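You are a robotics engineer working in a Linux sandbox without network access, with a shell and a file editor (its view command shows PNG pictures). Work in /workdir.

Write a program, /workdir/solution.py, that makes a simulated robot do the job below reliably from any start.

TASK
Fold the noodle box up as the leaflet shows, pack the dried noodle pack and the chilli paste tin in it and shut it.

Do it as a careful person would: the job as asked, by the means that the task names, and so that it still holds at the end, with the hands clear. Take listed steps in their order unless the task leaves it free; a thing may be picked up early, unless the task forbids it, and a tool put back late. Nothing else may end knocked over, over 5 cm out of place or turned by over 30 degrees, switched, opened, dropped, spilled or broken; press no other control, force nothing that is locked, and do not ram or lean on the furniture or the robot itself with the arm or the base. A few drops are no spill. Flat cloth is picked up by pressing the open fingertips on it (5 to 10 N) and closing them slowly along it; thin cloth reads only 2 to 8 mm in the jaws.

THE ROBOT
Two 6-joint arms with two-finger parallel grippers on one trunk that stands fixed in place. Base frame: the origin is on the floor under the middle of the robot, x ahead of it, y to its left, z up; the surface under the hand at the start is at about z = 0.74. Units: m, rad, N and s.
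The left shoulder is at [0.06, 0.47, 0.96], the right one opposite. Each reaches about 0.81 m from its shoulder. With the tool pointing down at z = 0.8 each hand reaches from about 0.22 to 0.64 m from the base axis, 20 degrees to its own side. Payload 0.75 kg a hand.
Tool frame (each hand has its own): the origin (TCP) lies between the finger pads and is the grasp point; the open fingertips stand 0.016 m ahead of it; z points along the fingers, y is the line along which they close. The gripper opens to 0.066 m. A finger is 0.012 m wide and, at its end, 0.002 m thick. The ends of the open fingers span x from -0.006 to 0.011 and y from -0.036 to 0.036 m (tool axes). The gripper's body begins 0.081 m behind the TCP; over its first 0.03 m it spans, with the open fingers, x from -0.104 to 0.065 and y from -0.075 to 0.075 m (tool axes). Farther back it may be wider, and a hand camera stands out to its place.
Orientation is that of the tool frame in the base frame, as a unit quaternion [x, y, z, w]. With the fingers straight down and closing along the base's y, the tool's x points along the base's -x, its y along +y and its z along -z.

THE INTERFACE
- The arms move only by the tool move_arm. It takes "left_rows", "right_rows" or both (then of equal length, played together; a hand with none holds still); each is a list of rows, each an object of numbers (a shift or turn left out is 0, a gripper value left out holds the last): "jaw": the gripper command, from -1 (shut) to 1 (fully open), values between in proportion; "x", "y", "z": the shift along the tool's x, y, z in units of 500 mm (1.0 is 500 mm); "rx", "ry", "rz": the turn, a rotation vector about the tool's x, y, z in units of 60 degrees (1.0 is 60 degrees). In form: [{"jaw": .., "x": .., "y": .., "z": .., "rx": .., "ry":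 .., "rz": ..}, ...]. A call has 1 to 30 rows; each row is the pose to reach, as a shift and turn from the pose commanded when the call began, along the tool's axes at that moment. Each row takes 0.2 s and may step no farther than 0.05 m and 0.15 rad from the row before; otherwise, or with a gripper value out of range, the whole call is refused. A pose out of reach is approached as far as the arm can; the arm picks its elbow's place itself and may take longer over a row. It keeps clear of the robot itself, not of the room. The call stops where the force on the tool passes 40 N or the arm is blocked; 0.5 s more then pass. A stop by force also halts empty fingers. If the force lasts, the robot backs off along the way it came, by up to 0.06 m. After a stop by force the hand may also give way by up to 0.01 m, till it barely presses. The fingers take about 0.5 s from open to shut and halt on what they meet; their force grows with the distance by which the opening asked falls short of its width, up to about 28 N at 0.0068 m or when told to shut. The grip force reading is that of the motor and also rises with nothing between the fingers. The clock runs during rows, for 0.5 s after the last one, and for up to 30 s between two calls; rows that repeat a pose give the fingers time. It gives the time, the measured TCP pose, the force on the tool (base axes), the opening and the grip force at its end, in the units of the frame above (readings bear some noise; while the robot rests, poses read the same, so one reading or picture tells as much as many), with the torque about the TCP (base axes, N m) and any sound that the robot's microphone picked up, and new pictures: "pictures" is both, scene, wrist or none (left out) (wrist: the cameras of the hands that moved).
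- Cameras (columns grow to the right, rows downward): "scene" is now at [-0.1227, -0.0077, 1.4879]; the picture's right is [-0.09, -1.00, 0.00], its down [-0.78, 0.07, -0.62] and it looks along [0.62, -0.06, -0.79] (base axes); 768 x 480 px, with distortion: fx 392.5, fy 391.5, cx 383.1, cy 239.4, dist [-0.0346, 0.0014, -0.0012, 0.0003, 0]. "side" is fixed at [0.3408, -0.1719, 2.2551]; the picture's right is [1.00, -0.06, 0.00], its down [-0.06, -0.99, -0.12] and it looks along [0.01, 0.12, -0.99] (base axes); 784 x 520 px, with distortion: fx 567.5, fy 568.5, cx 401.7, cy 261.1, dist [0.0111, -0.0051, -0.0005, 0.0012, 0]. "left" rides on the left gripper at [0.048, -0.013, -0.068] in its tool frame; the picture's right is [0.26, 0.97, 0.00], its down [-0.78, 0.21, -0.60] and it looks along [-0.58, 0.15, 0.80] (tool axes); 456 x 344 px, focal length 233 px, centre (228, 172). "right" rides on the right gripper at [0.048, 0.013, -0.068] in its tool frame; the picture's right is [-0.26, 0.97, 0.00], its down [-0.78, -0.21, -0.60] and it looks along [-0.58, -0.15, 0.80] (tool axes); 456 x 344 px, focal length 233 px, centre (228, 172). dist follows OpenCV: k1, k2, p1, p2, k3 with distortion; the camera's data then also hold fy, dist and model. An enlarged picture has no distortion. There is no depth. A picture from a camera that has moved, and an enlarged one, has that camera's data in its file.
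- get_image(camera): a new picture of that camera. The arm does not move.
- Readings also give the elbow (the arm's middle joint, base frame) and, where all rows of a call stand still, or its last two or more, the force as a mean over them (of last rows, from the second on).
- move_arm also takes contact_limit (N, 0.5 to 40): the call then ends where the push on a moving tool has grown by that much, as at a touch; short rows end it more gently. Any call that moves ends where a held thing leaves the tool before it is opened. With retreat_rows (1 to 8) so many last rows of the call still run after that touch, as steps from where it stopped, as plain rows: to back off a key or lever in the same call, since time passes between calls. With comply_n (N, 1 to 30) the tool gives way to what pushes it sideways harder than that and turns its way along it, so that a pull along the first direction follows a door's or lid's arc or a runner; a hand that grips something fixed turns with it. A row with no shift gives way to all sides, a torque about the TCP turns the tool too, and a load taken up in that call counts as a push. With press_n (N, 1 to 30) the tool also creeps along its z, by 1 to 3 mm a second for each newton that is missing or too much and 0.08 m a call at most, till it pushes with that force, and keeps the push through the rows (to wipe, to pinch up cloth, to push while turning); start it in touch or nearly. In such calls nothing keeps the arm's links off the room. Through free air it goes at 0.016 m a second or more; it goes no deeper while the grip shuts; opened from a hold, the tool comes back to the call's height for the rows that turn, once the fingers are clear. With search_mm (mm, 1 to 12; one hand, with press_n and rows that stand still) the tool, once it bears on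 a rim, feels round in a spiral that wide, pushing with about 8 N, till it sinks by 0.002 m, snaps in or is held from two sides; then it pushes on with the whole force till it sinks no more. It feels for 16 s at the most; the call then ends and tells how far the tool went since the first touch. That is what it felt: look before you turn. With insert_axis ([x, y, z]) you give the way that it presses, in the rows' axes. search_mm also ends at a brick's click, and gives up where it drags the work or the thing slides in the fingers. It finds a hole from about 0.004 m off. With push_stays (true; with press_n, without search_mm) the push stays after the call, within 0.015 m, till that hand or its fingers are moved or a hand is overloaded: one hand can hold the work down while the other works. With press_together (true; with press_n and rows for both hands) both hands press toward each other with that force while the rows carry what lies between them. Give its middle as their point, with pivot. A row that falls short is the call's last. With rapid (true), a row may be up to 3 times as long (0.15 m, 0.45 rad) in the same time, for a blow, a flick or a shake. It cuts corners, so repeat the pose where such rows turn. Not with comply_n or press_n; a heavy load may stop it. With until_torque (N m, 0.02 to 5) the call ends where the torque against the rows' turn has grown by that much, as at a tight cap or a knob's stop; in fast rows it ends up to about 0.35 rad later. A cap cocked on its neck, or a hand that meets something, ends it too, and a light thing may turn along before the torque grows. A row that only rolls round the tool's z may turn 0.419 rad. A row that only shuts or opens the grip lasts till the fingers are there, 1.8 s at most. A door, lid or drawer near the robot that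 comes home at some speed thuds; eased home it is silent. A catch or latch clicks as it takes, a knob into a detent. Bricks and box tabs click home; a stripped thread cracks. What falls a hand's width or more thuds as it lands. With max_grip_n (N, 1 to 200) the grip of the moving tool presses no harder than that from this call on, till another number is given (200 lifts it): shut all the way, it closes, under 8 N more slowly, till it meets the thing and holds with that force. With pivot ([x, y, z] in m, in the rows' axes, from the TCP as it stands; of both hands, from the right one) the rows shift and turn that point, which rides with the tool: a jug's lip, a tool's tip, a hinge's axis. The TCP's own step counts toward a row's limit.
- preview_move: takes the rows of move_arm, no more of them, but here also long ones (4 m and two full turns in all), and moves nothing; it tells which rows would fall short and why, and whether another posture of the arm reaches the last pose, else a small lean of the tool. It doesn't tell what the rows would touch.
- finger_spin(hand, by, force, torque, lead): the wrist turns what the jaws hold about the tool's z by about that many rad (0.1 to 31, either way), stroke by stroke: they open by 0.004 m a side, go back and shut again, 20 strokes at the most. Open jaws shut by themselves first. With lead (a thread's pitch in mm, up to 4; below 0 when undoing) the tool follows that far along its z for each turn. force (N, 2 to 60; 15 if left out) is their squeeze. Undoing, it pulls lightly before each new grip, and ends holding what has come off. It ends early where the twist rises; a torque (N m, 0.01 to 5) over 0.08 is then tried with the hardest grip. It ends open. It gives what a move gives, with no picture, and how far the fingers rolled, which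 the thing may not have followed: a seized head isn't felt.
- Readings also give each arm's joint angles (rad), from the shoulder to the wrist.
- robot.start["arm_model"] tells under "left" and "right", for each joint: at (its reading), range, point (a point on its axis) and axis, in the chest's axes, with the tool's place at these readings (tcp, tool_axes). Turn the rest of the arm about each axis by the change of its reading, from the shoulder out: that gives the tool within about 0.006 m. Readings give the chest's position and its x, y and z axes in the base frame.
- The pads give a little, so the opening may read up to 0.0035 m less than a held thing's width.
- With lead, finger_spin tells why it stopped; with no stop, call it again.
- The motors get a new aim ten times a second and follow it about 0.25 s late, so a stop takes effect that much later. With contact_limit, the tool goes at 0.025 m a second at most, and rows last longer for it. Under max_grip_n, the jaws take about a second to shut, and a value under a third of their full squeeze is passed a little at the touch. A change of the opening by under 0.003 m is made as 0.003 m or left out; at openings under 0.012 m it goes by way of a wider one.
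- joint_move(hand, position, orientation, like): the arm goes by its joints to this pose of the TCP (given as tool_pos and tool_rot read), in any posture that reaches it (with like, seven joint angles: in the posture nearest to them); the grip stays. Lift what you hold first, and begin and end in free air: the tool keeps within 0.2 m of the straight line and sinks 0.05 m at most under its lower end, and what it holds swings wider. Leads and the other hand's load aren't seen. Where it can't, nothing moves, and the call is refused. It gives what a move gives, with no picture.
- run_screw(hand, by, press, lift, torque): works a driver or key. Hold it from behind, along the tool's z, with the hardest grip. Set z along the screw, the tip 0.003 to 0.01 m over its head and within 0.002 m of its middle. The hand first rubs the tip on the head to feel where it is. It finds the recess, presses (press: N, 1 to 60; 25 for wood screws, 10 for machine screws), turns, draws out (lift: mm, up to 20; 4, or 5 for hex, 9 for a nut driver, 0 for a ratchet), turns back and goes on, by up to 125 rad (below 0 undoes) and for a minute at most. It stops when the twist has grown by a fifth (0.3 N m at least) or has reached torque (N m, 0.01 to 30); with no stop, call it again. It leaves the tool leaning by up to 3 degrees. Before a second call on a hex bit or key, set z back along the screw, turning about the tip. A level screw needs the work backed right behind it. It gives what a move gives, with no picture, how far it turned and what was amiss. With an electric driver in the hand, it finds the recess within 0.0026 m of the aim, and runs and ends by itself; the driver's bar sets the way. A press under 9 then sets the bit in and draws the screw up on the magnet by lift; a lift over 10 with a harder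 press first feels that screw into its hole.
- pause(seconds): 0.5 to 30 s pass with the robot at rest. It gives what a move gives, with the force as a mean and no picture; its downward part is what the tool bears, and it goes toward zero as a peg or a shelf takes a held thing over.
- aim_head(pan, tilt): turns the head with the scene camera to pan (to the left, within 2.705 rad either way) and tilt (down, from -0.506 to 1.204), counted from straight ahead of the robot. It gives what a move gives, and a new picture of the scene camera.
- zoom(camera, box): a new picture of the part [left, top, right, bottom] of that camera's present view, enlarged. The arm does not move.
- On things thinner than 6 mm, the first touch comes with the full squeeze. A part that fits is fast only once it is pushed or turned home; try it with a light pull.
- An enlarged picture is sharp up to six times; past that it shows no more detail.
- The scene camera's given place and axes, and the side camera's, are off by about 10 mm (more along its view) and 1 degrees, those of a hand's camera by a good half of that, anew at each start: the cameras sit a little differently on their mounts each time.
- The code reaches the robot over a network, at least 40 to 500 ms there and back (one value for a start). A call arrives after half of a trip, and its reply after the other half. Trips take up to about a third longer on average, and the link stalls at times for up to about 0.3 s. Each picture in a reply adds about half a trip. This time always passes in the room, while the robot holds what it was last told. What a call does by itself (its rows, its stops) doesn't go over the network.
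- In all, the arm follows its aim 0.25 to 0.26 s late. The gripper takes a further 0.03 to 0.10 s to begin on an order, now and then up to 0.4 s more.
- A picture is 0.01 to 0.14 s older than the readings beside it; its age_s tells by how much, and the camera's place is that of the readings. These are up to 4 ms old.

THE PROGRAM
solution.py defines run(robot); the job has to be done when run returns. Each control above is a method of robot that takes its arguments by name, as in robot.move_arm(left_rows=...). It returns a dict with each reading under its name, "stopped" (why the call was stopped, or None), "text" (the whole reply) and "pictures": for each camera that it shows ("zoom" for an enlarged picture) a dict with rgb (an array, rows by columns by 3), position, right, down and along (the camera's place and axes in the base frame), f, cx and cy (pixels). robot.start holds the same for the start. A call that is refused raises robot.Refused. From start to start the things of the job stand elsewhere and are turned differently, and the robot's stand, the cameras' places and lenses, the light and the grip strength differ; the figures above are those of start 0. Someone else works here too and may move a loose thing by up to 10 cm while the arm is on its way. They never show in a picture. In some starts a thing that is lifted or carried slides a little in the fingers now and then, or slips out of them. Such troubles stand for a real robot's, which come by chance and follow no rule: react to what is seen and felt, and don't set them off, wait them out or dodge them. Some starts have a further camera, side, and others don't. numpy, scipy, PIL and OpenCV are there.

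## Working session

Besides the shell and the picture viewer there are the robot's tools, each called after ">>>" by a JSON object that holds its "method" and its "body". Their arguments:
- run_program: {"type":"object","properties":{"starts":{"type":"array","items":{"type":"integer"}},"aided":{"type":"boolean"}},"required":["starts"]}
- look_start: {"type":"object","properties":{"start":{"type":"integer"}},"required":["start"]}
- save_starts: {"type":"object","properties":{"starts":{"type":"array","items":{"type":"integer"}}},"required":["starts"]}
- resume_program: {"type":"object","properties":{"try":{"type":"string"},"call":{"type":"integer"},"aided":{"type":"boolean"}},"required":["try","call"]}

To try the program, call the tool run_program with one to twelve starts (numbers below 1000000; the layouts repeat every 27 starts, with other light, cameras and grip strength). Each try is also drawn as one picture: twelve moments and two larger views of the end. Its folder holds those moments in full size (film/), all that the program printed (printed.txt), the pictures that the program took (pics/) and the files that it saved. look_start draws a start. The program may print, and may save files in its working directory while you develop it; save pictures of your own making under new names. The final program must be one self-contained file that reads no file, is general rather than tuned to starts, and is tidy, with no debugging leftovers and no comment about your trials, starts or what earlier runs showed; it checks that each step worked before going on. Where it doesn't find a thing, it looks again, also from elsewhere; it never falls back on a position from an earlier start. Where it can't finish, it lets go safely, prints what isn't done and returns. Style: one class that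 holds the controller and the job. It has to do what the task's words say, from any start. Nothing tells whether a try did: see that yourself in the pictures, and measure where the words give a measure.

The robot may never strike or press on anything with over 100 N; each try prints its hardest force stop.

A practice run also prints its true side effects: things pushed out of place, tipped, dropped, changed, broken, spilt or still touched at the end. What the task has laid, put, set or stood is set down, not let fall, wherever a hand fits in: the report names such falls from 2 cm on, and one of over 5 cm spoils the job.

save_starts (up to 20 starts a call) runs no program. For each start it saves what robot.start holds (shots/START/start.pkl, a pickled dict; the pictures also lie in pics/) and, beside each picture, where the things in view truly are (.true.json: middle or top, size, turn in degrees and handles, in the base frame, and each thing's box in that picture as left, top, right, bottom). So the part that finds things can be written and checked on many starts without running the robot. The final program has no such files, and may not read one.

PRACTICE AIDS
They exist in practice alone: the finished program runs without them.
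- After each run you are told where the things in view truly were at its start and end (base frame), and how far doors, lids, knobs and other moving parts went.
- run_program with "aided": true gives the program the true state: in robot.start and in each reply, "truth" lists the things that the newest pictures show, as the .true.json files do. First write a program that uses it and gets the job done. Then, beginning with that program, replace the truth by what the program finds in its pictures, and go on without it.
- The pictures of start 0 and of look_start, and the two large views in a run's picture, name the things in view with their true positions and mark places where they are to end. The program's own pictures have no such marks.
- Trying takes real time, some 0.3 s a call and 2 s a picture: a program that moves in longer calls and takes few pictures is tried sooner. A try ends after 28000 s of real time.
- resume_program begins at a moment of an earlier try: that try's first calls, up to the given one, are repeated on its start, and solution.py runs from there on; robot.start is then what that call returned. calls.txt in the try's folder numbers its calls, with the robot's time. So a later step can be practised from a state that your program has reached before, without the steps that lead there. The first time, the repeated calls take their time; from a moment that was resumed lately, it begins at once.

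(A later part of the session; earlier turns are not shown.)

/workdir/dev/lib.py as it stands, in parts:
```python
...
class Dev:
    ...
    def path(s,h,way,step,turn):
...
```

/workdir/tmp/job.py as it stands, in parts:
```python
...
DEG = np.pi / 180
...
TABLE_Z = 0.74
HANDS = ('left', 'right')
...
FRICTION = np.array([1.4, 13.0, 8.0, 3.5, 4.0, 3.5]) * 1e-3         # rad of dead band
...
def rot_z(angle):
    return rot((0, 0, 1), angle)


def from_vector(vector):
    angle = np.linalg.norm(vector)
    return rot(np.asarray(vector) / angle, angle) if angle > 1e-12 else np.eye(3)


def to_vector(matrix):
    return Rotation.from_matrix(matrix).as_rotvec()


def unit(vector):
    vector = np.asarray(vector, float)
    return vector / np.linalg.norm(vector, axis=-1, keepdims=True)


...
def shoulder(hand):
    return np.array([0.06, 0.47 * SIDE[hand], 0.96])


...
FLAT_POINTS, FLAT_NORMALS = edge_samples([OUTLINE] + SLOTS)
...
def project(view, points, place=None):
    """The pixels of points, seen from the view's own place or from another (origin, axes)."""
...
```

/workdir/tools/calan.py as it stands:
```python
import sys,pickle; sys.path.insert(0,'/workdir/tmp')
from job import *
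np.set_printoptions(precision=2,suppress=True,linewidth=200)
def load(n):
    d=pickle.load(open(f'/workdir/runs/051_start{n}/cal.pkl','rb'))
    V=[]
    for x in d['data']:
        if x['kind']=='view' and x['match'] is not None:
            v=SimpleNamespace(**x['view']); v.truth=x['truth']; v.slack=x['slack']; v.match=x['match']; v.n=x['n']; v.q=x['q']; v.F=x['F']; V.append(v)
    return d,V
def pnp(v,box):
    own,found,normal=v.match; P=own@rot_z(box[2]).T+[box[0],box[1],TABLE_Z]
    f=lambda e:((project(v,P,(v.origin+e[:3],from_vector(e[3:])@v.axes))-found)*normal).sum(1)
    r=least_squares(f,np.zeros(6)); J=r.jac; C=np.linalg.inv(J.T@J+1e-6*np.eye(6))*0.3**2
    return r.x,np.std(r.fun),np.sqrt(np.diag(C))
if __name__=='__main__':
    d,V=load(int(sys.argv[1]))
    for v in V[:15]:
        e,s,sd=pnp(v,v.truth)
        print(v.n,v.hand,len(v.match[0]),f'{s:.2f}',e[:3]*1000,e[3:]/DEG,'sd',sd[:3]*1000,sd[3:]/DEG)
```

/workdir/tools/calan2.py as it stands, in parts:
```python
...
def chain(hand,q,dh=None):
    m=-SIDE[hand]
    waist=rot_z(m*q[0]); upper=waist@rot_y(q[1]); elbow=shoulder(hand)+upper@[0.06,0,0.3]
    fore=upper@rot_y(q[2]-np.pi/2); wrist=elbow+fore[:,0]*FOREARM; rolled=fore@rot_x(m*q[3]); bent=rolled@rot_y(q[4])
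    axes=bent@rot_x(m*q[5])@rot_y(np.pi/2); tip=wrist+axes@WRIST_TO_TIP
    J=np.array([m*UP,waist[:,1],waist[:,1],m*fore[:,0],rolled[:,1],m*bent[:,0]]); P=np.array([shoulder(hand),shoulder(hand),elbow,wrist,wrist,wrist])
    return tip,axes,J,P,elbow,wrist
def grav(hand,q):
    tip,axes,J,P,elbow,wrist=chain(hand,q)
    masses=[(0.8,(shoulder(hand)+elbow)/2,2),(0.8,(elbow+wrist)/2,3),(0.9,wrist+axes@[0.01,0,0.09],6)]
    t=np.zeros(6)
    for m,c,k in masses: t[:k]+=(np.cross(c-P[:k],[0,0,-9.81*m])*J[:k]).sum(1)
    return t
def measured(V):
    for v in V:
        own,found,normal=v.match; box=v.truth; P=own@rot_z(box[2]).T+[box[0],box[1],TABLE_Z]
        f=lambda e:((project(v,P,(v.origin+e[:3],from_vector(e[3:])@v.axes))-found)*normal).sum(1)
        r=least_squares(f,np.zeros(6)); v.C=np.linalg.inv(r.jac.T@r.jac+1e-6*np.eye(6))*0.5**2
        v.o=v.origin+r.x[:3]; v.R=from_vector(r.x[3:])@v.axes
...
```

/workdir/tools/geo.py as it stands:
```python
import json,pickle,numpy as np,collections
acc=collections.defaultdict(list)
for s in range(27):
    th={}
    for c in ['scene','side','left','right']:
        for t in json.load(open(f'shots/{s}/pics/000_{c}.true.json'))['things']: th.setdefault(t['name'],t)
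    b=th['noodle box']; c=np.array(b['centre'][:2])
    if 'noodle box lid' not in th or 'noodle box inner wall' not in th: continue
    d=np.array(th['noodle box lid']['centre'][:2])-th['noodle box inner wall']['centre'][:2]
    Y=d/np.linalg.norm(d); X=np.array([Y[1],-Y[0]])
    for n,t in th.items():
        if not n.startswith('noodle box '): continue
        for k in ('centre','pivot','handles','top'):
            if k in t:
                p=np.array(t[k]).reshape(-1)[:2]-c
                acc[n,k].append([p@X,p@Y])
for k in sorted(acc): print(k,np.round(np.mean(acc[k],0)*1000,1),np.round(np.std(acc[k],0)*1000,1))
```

```bash
cd /workdir/tools; cat > /tmp/t.py <<'EOF'
import sys; sys.path.insert(0,'/workdir/tools')
from calan2 import *
d,V=load(0)
for v in V[:16]:
    if v.hand: print(v.n,v.hand,v.told[0]*1000,to_vector(v.told[1])/DEG,v.focal,v.centre,v.dist,np.array(v.q)[[0,1,3,4,5,6]]-v.joints)
EOF
python3 /tmp/t.py; cd ../runs/051_start0; head -12 calls.txt | cut -c1-200; head -12 log.txt; cat pics/006_left.json; cat pics/010_left.json
```

```text
6 left [ 44.51 -12.29 -83.98] [-31.1  -23.97  72.45] [233.3 233.3] [227.5 171.5] None [-0.  0. -0. -0.  0. -0.]
7 right [ 44.96  12.21 -83.99] [-25.65 -33.26 100.91] [233.3 233.3] [227.5 171.5] None [-0.  0. -0.  0.  0. -0.]
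9 left [ 44.82 -12.37 -84.08] [-31.11 -24.    72.39] [233.3 233.3] [227.5 171.5] None [ 0.    0.   -0.   -0.01 -0.    0.01]
10 right [ 45.27  12.55 -83.8 ] [-25.68 -33.27 100.88] [233.3 233.3] [227.5 171.5] None [ 0.  0. -0. -0.  0.  0.]
12 left [ 44.87 -13.17 -83.7 ] [-31.11 -23.87  72.45] [233.3 233.3] [227.5 171.5] None [ 0.  0. -0. -0.  0.  0.]
13 right [ 45.03  12.49 -83.93] [-25.58 -33.38 100.84] [233.3 233.3] [227.5 171.5] None [ 0.  0. -0. -0.  0. -0.]
15 left [ 44.76 -12.47 -83.7 ] [-31.06 -24.04  72.47] [233.3 233.3] [227.5 171.5] None [-0.  0. -0.  0. -0. -0.]
16 right [ 45.06  12.3  -83.9 ] [-25.54 -33.36 100.85] [233.3 233.3] [227.5 171.5] None [ 0.  0. -0.  0.  0. -0.]
18 left [ 44.49 -12.22 -84.05] [-31.07 -24.1   72.4 ] [233.3 233.3] [227.5 171.5] None [ 0.  0. -0.  0.  0.  0.]
19 right [ 45.3   12.48 -84.3 ] [-25.65 -33.25 100.92] [233.3 233.3] [227.5 171.5] None [-0.  0. -0. -0.  0. -0.]
21 left [ 45.24 -12.29 -83.73] [-31.11 -24.12  72.45] [233.3 233.3] [227.5 171.5] None [ 0.  0. -0. -0.  0.  0.]
22 right [ 45.21  12.77 -84.13] [-25.76 -33.31 100.88] [233.3 233.3] [227.5 171.5] None [ 0.  0. -0. -0.  0. -0.]
41 right [ 45.68  12.56 -84.21] [-25.58 -33.45 100.87] [233.3 233.3] [227.5 171.5] None [-0.  0. -0.  0. -0. -0.]
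1 1.6 s joint_move
2 3.6 s joint_move
3 5.0 s aim_head
4 5.8 s zoom
5 10.2 s move_arm
6 10.5 s get_image
7 11.2 s get_image
8 14.9 s move_arm
9 15.2 s get_image
10 15.8 s get_image
11 21.1 s move_arm
12 21.5 s get_image
[0] STAGE 0 finding the blank
[5] calibrate:648 l 13 194 168.3 e -1 1 -2 g66 r -75 -112 172.2 e 0 3 2 g66 F 4 10
[8] calibrate:648 l 29 177 129.0 e -1 -1 -1 g66 r -53 -111 130.3 e -1 -0 0 g66 F 5 4
[11] calibrate:648 l 80 174 138.9 e -1 0 -1 g66 r -7 -134 140.7 e -0 0 1 g66 F 5 11
[14] calibrate:648 l 8 173 121.9 e -0 -0 2 g66 r -70 -95 119.5 e -1 1 -1 g66 F 8 11
[17] calibrate:648 l 65 156 139.4 e -1 -1 -1 g66 r -11 -111 141.4 e 0 1 1 g66 F 7 5
[20] calibrate:648 l 34 187 152.2 e 1 0 2 g66 r -55 -120 151.6 e 0 1 2 g66 F 8 10
[23] rest:451 l 66 341 261.2 e -1 1 1 g66 r -167 -468 261.5 e -2 0 1 g66 F 5 5
cal misfit 0.84 mirror -1
box vs truth [18.9 -8.6] -1.02
[25] STAGE 1 clearing the work place
[26] OBS clear_work_place:1230 0.0s err 0.0 0.0 0.0  moved 0 
{"position": [0.3239, 0.3253, 0.9302], "right": [0.9597, -0.0444, 0.2775], "down": [-0.2557, -0.5474, 0.7968], "along": [0.1165, -0.8357, -0.5368], "f": 233.3, "cx": 228.0, "cy": 172.0, "age_s": 0.045}cat: pics/006_left.json: No such file or directory
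```

```bash
cd /workdir/tools; ls ../runs/051_start0/pics/*.png | head -24 | xargs -n1 basename | tr '\n' ' '; cat > /tmp/t.py <<'EOF'
import sys,glob; sys.path.insert(0,'/workdir/tools')
from calan2 import *
d,V=load(0); measured(V)
fs=sorted(glob.glob('/workdir/runs/051_start0/pics/*_left.png'))[1:]
ims=[]
for v,f in list(zip([v for v in V if v.hand=='left'],fs))[:4]:
    im=cv2.resize(cv2.imread(f),None,fx=1.6,fy=1.6)
    P=FLAT_POINTS@rot_z(v.truth[2]).T+[*v.truth[:2],TABLE_Z]
    for p in project(v,P,(v.o,v.R)): cv2.circle(im,tuple(np.int32((p+.5)*1.6)),1,(255,0,0),-1)
    for p in v.match[1]: cv2.circle(im,tuple(np.int32((p+.5)*1.6)),1,(0,0,255),-1)
    ims.append(im)
cv2.imwrite('/workdir/tmp/sheet.jpg',np.vstack([np.hstack(ims[:2]),np.hstack(ims[2:])]))
EOF
python3 /tmp/t.py
```

```text
000_left.png 000_right.png 000_scene.png 000_side.png 003_scene.png 004_zoom.png 007_left.png 008_right.png 010_left.png 012_right.png 015_left.png 016_right.png 018_left.png 019_right.png 022_left.png 023_right.png 026_left.png 027_right.png 030_zoom.png 031_scene.png 032_zoom.png 033_scene.png 034_scene.png 035_zoom.png 
```

View /workdir/tmp/sheet.jpg

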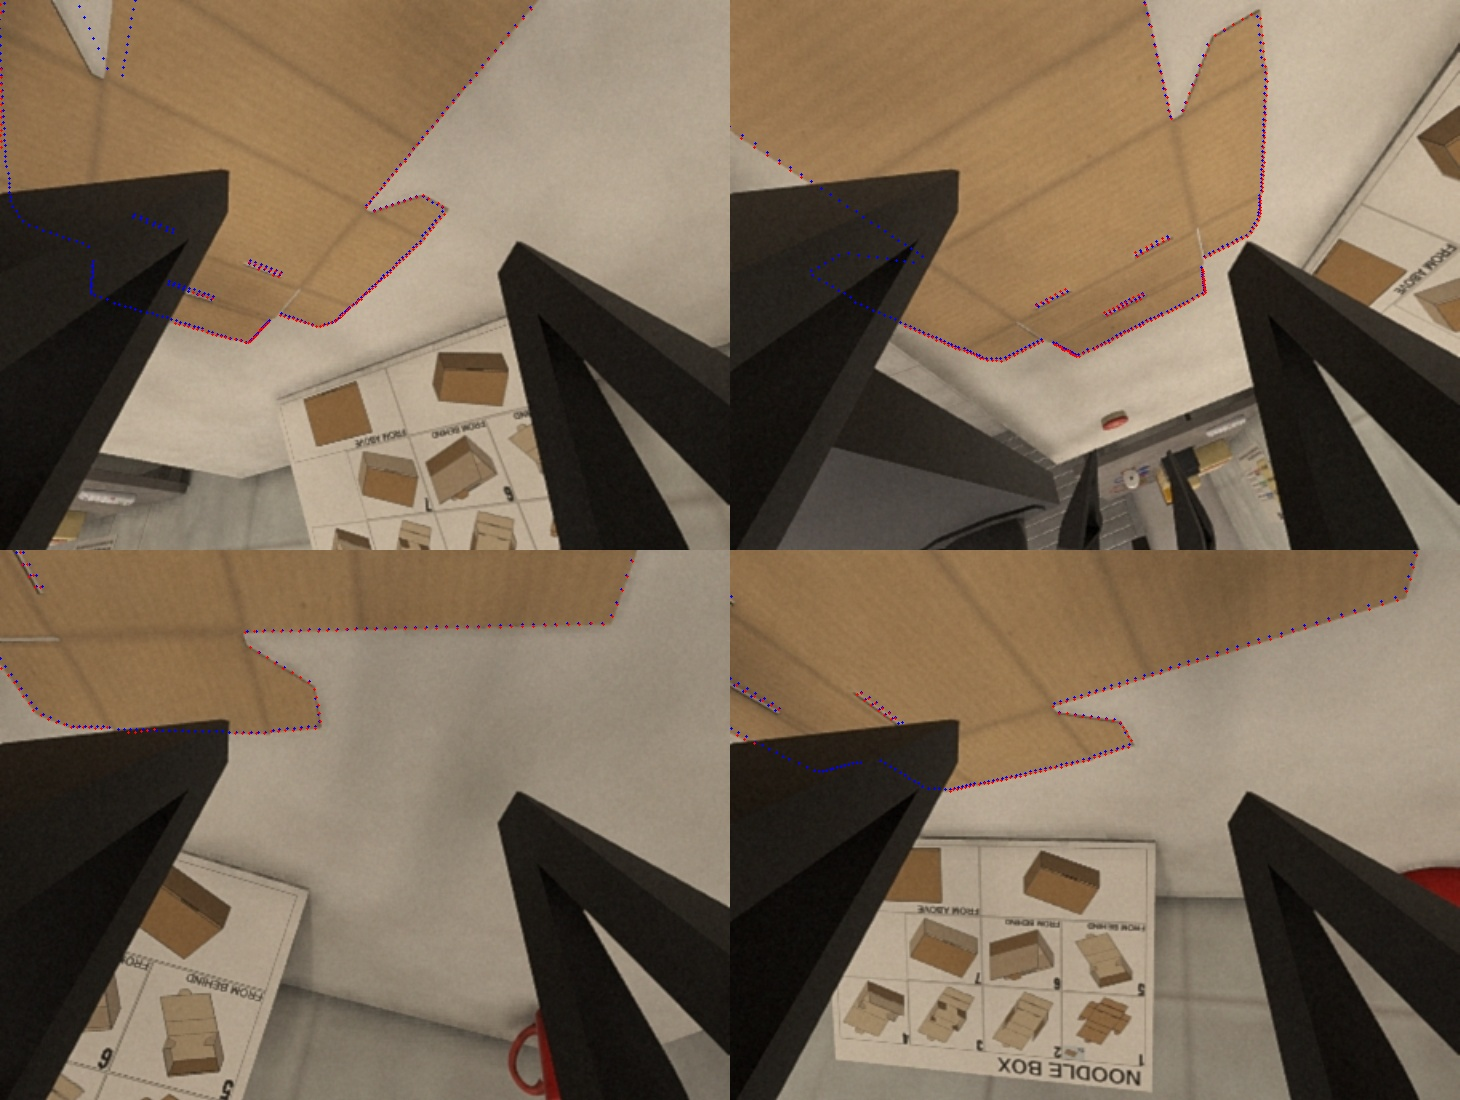

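```bash
cd /workdir/tools; cat > calan3.py <<'EOF'
from calan2 import *
def sens(V):
    for v in V:
        own,found,normal=v.match; box=v.truth; P=own@rot_z(box[2]).T+[box[0],box[1],TABLE_Z]
        f=lambda e:((project(v,P,(v.o+e[:3],from_vector(e[3:])@v.R))-found)*normal).sum(1)
        J=np.array([(f(1e-5*e)-f(-1e-5*e))/2e-5 for e in np.eye(6)]).T
        px=project(v,P,(v.o,v.R))-v.centre; r2=(px**2).sum(1)/v.focal[0]**2
        D=np.array([(px*normal).sum(1),np.ones(len(px)),normal[:,0],normal[:,1],r2*(px*normal).sum(1)]).T
        v.D=-np.linalg.lstsq(J,D,rcond=None)[0]
def fit(V,hand,terms,show=False):
    W=[v for v in V if v.hand==hand]; late=[v.n>V[14].n for v in W]
    G=np.array([grav(hand,v.joints) for v in W]); S=np.array([v.slack/FRICTION for v in W])
    L=[np.linalg.inv(np.linalg.cholesky(v.C+np.diag([0.0003**2]*3+[0.001**2]*3))) for v in W]
    sp=dict(off=np.full(6,.04),mount=np.r_[[.007]*3,[.012]*3],flex=np.full(6,.02),slack=np.full(6,.01),sign=np.full(6,.01),gain=np.full(6,.02),bt=np.r_[[.005]*3],br=np.r_[[.01]*3],box=np.r_[.001,.001,.005,.001,.001,.005],foc=np.r_[.02],bias=np.r_[1.],cen=np.r_[3.,3.],k1=np.r_[.03],link=np.r_[.003,.003,.003])
    names=['off','mount','box']+terms; spread=np.concatenate([sp[n] for n in names])
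    def split(x):
        x=x*spread; o={n:np.zeros(len(s)) for n,s in sp.items()}; i=0
        for n in names: o[n]=x[i:i+len(sp[n])]; i+=len(sp[n])
        return o
    def errs(x):
        p=split(x); E=[]
        for v,g,s,l in zip(W,G,S,late):
            q=v.joints+p['off']+p['flex']*g+p['slack']*s+p['sign']*np.tanh(g/0.05)+p['gain']*(v.joints-[0.7,0.4,1.2,0,1.2,0])
            tip,axes,_,_,el,wr=chain(hand,q); tip=tip+p['link'][0]*unit(el-shoulder(hand))+p['link'][1]*unit(wr-el)
            B=from_vector(p['br']); tip=shoulder(hand)+B@(tip-shoulder(hand))+p['bt']; axes=B@axes
            o=tip+axes@(v.told[0]+p['mount'][:3]); R=axes@from_vector(p['mount'][3:])@v.told[1]
            b=p['box'][3*l:3*l+3]; c=np.array([*v.truth[:2],0]); Z=rot_z(b[2])
            E.append(np.r_[Z@(v.o-c)+c+[b[0],b[1],0]-o,to_vector(Z@v.R@R.T)]+v.D@np.r_[p['foc'],p['bias'],p['cen'],p['k1']])
        return np.array(E)
    r=least_squares(lambda x:np.r_[x,np.concatenate([l@e for l,e in zip(L,errs(x))])],np.zeros(len(spread)),max_nfev=6)
    E=errs(r.x); p=split(r.x)
    return np.sqrt(np.mean(r.fun[len(spread):]**2)),p,E
if __name__=='__main__':
  D={}
  for n in (0,1,2,25):
    d,V=load(n); measured(V); sens(V); D[n]=[v for v in V if not(n==0 and v.n==6)]
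  for terms in eval(sys.argv[1]):
    R=[fit(D[n],h,terms) for n in D for h in HANDS]
    print(f'{str(terms):36s}',np.array([r[0] for r in R]))
    if len(sys.argv)>2:
      for t in terms: print('    ',t,*[r[1][t]*(1 if t in('bias','cen') else 1000) for r in R])
EOF
time python3 calan3.py "[[],['bt'],['br'],['foc'],['bias'],['cen'],['k1'],['link'],['bt','br']]" 1
```

```text
[]                                   [2.12 1.58 1.41 1.96 1.97 0.96 1.33 1.25]
['bt']                               [2.13 1.54 1.39 1.88 1.88 0.94 1.29 1.24]
     bt [-6.75 -3.01  0.  ] [-8.97  0.4  -0.35] [-1.54  1.5  -0.81] [ 4.18 -2.78 -2.04] [ 6.07  1.72 -2.26] [-1.9  -0.96 -0.59] [ 0.35  2.79 -1.07] [-2.89  0.62 -0.71]
['br']                               [1.19 1.05 1.05 1.15 1.23 0.9  0.96 1.25]
     br [ 1.4  -9.91 -1.99] [ 0.43 -8.57  0.99] [-3.45  3.59  0.37] [ 3.69  7.61 -1.01] [-2.58  8.03  0.55] [ 2.43 -1.72  0.21] [-6.   -8.01  1.31] [-0.88  0.09  0.72]
['foc']                              [2.1  1.56 1.32 1.91 1.93 0.88 1.27 1.22]
     foc [-3.72] [-3.85] [-6.23] [-5.04] [-5.26] [-4.76] [-4.88] [-3.39]
['bias']                             [1.98 1.47 1.34 1.78 1.88 0.74 1.18 0.95]
     bias [-0.33] [-0.34] [-0.27] [-0.34] [-0.27] [-0.35] [-0.36] [-0.36]
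['cen']                              [2.12 1.57 1.41 1.89 1.9  0.95 1.3  1.24]
     cen [-0.01  0.28] [-0.34 -0.36] [0.08 0.05] [ 0.69 -1.01] [-0.99 -0.68] [-0.05 -0.33] [ 0.15 -0.71] [ 0.34 -0.31]
['k1']                               [1.98 1.58 1.41 1.95 1.97 0.95 1.33 1.25]
     k1 [8.12] [0.38] [0.04] [-1.72] [-0.89] [0.82] [-0.91] [0.95]
['link']                             [2.11 1.58 1.37 1.91 1.93 0.91 1.31 1.24]
     link [ 0.45 -0.4   0.  ] [ 0.17 -0.12  0.  ] [0.01 0.76 0.  ] [-0.65  0.82  0.  ] [-0.3   1.03  0.  ] [0.4  0.73 0.  ] [0.   0.52 0.  ] [0.45 0.29 0.  ]
['bt', 'br']                         [1.13 0.98 1.03 1.13 1.16 0.88 0.91 1.23]
     bt [-6.22 -2.1  -1.34] [-9.29 -0.56 -0.6 ] [-1.83  0.51 -0.72] [ 3.1  -1.94 -0.89] [ 5.19  0.63 -1.5 ] [-2.04 -1.03 -0.56] [-0.17  3.33 -1.02] [-2.78  0.55 -0.78]
     br [  1.8  -10.27  -1.42] [ 0.5  -9.19  0.44] [-3.5   3.34  0.46] [ 3.39  7.48 -0.7 ] [-2.17  8.    0.14] [ 2.48 -1.96  0.13] [-6.08 -8.4   1.1 ] [-0.98 -0.02  0.5 ]
real	0m39.481s
user	0m39.617s
sys	0m0.044s
```

```bash
cd /workdir/tools; cat genposes.py; cat dry.py | head -80; python3 calan3.py "[['bt','br','bias'],['bt','br','bias','flex'],['bt','br','bias','slack'],['bt','br','bias','sign'],['bt','br','bias','gain'],['bt','br','bias','link']]"
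```

```text
import sys,pickle,importlib.util; sys.path.insert(0,'/workdir/dev')
from geo import *
sp=importlib.util.spec_from_file_location('sol','/workdir/tmp/job.py'); M=importlib.util.module_from_spec(sp); sp.loader.exec_module(M)
J=M.NoodleBoxJob.__new__(M.NoodleBoxJob); J.box=np.array([0.415,0.08,np.pi]); J.mirror=1
P=np.array([J.at(*p[:2]/MM) for p in M.FLAT_POINTS])
def cam(hand,tip,axes):
    s=SIDE[hand]; R=np.array([[0.26*s,0.97,0],[-0.78,0.21*s,-0.6],[-0.58,0.15*s,0.8]]).T
    return tip+axes@(np.array([0.048,-0.013*s,-0.068])-TIP),axes@R
import cv2
def visible(hand,tip,axes):
    o,R=cam(hand,tip,axes); d=(P-o)@R; u=d[:,:2]/np.maximum(d[:,2:],1e-3)*233+[228,172]
    x=u[:,0] if hand=='left' else 456-u[:,0]; y=u[:,1]
    ok=(d[:,2]>0)&(x>4)&(x<452)&(y>4)&(y<340)&~((y>100)&(x<150))&~((y>145)&(x>305))
    return ok,u
def feasible(hand,tip,axes):
    q,st=inverse(hand,tip,axes)
    if st>0.575 or not 0.3<q[4]<2.0 or abs(q[5])>2.7 or abs(q[3])>1.8: return False
    A=arm(hand,tip,axes,1)
    if plate(A)[0]<0.025 or low(A)[0]<0.03: return False
    V=np.vstack([a[0].v@a[2].T+a[1] for a in A]); return (V[:,0]-0.7*(V[:,2]-TABLE_Z)).max()<0.575
def candidates(hand,n,rng):
    out=[]
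    while len(out)<n:
        p=(rng.integers(-14,15)*10,rng.integers(-22,6)*10 if hand=='left' else rng.integers(0,29)*10,rng.integers(7,20)*10)
        a=(rng.integers(0,36)*10,rng.integers(-7,8)*5,rng.integers(-9,10)*5)
        tip,axes=J.at(*p),J.tool(*a)
        if visible(hand,tip,axes)[0].sum()>=130 and feasible(hand,tip,axes): out.append(tuple(int(v) for v in (*p,*a)))
    return out
if __name__=='__main__':
    rng=np.random.default_rng(1); R={}
    for hand in HANDS:
        C=candidates(hand,150,rng); Q=np.array([inverse(hand,J.at(*c[:3]),J.tool(*c[3:]))[0] for c in C]); Q=Q/Q.std(0)
        pick=[0]
        for _ in range(19): pick.append(int(np.min(np.linalg.norm(Q[:,None]-Q[pick],axis=2),1).argmax()))
        pick.sort(key=lambda i:Q[i,5]); R[hand]=[C[i] for i in pick]
        W=''
        for a,b in zip(R[hand],R[hand][1:]):
            J.aim={hand:(J.at(*a[:3]),J.tool(*a[3:]))}; J.push={hand:np.zeros(3)}
            for st in J.steps_along(hand,[dict(at=J.at(*b[:3]),axes=J.tool(*b[3:]))]):
                A=arm(hand,st[1],st[2],1); l=limits(hand,st[1],st[2])
                if l or plate(A)[0]<0.012 or low(A)[0]<0.015: W+=f' {a}->{b} {l} {plate(A)[0]:.3f} {low(A)[0]:.3f}\n'; break
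        print(hand,R[hand]); print(W)
    pickle.dump(R,open('/workdir/tmp/poses.pkl','wb'))
"""dry.py layout... : plays tmp/job.py on an ideal robot and reports reach and clearance."""
import traceback,sys,pickle,json,glob,importlib.util; sys.path.insert(0,'/workdir/dev')
from geo import *
sp=importlib.util.spec_from_file_location('sol','/workdir/tmp/job.py'); M=importlib.util.module_from_spec(sp); sp.loader.exec_module(M)
FAST='-f' in sys.argv
class Fake:
    class Refused(Exception): pass
    def __init__(s):
        s.P={h:M.NoodleBoxJob.rest_pose(h) for h in HANDS}; s.jaw={h:1 for h in HANDS}; s.n=0; s.width={}; s.start=s.rep(); s.last=''; s.rows=0
    def rep(s):
        r={'stopped':None,'text':'heard: click' if s.n%2 else '','clock':0}
        for h,(t,R) in s.P.items():
            r[h+'_tool_pos']=t-R@TIP; r[h+'_tool_rot']=Rotation.from_matrix(R).as_quat(); r[h+'_contact_force']=np.zeros(3); r[h+'_grip_width']=max((s.jaw[h]+1)*0.033,s.width.get(h,0)); r[h+'_grasp_force']=0
        return r
    def check(s,moving):
        o={}
        for h in moving:
            l=limits(h,*s.P[h])
            if l: o[h]=(0,' '.join(l))
        if FAST: return o
        A={h:arm(h,*s.P[h],s.jaw[h]) for h in HANDS}; g=gap(A['left'],A['right'])
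        if g[0]<0.012: o['arms']=(g[0],f'{g[0]*1000:.0f} {g[1]}/{g[2]}')
        J=s.job; F=J.folds if J.mirror>0 else {k.translate(str.maketrans('+-','-+')):v for k,v in J.folds.items()}
        Bx=[b for b in boxparts(J.box,F)]
        tag=[f.name for f in traceback.extract_stack() if f.filename.endswith('job.py')]
        for h in moving:
            p=plate(A[h]); w=low(A[h])
            if p[0]<0.010: o[h+' plate']=(p[0],f'{p[0]*1000:.0f} {p[1]}')
            if w[0]<0.005: o[h+' table']=(w[0],f'{w[0]*1000:.0f} {w[1]}')
            g=gap(A[h] if 'rest' in tag or s.P[h][0][2]>0.815 else A[h][2:],Bx)
            if g[0]<0.006: o[h+' box']=(g[0],f'{g[0]*1000:.0f} {g[1]}/{g[2]}')
        return o
    def move_arm(s,left_rows=None,right_rows=None,**k):
        s.n+=1; S=dict(s.P); R={'left':left_rows,'right':right_rows}; W={}
        for i in range(len(left_rows or right_rows)):
            s.rows+=1
            for h,rows in R.items():
                if rows:
                    r=rows[i]; t,A=S[h]; B=A@from_vector(np.array([r['rx'],r['ry'],r['rz']])*60*DEG)
                    s.P[h]=(t-A@TIP+A@[r['x'],r['y'],r['z']]*0.5+B@TIP,B); s.jaw[h]=r['jaw']
            for a,b in s.check([h for h in R if R[h]]).items():
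                if a not in W or b[0]<=W[a][0]: W[a]=b
        t='; '.join(f'{a}: {b[1]}' for a,b in W.items())
        if t and t!=s.last: print('!!',s.n,[f'{f.name}:{f.lineno}' for f in traceback.extract_stack() if f.filename.endswith('job.py') and f.name not in('move','play','call','run','<lambda>')][-2:],t)
        s.last=t
        return s.rep()
    def joint_move(s,hand,position,orientation,like=None):
        s.n+=1; R=Rotation.from_quat(orientation).as_matrix(); s.P[hand]=(np.array(position)+R@TIP,R); return s.rep()
    def pause(s,**k): s.n+=1; s.rows+=k['seconds']*5; return s.rep()
M.SAG[:]=0; M.FRICTION[:]=0; M.STIFFNESS[:]=1e9; M.LIFT_LEAD=-1e-6
class Dry(M.NoodleBoxJob):
    def calibrate(s):
        b=s.T['noodle box']; s.box=np.array([*b['centre'][:2],b['yaw']*DEG]); s.mirror=1 if np.cos(s.box[2])<0 else -1; s.front_hand,s.back_hand=HANDS[::s.mirror]; s.found_at=s.box[0]
        s.items={i.name:np.array([*s.T[i.name]['centre'][:2],s.T[i.name]['yaw']*DEG*(i is M.PACK)]) for i in (M.PACK,M.TIN)}; s.packed=set()
    def observe(s,e=None): s.folds.update(e or {})
    def find_item(s,i): return s.items[i.name]
    def spot_close(s,h,i,p): s.robot.width[h]=i.size[1]*MM; return p
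    def is_packed(s,i): return i.name in s.packed
    def pick_up(s,h,i,p,g,rim):
        a,goal=super().pick_up(h,i,p,g,rim); s.items[i.name]=np.array(goal)
        print('   carry',i.name,h,'rim',rim,'lean %.0f'%(np.arccos(-a[2,2])/DEG),np.round(goal,2))
        if rim: s.packed.add(i.name)
        return a,goal
    def rest(s,*h): super().rest(*h); s.robot.width={}
    def fold_side(s,side,f): super().fold_side(side,f); s.folds[M.panel('side',side)]=87
    def roll_front(s): s.folds.update(front=89,top=90,inner=90); super().roll_front()
for n in [a for a in sys.argv[1:] if a[0]!='-']:
    print('== layout',n); R=Fake(); J=R.job=Dry(R); J.T={}
    for f in glob.glob(f'/workdir/shots/{n}/pics/*.true.json'):
        for t in json.load(open(f))['things']: J.T[t['name']]=t
    J.run(); print('calls',R.n,'time',R.rows*0.2+R.n*0.7)
['bt', 'br', 'bias']                 [0.93 0.79 0.98 0.73 0.99 0.7  0.85 0.91]
['bt', 'br', 'bias', 'flex']         [0.88 0.76 0.96 0.7  0.96 0.69 0.84 0.89]
['bt', 'br', 'bias', 'slack']        [0.9  0.76 0.97 0.71 0.99 0.69 0.83 0.9 ]
['bt', 'br', 'bias', 'sign']         [0.92 0.77 0.97 0.71 0.97 0.69 0.84 0.89]
['bt', 'br', 'bias', 'gain']         [0.88 0.76 0.97 0.69 0.97 0.68 0.84 0.9 ]
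['bt', 'br', 'bias', 'link']         [0.92 0.77 0.97 0.72 0.99 0.7  0.85 0.91]
```

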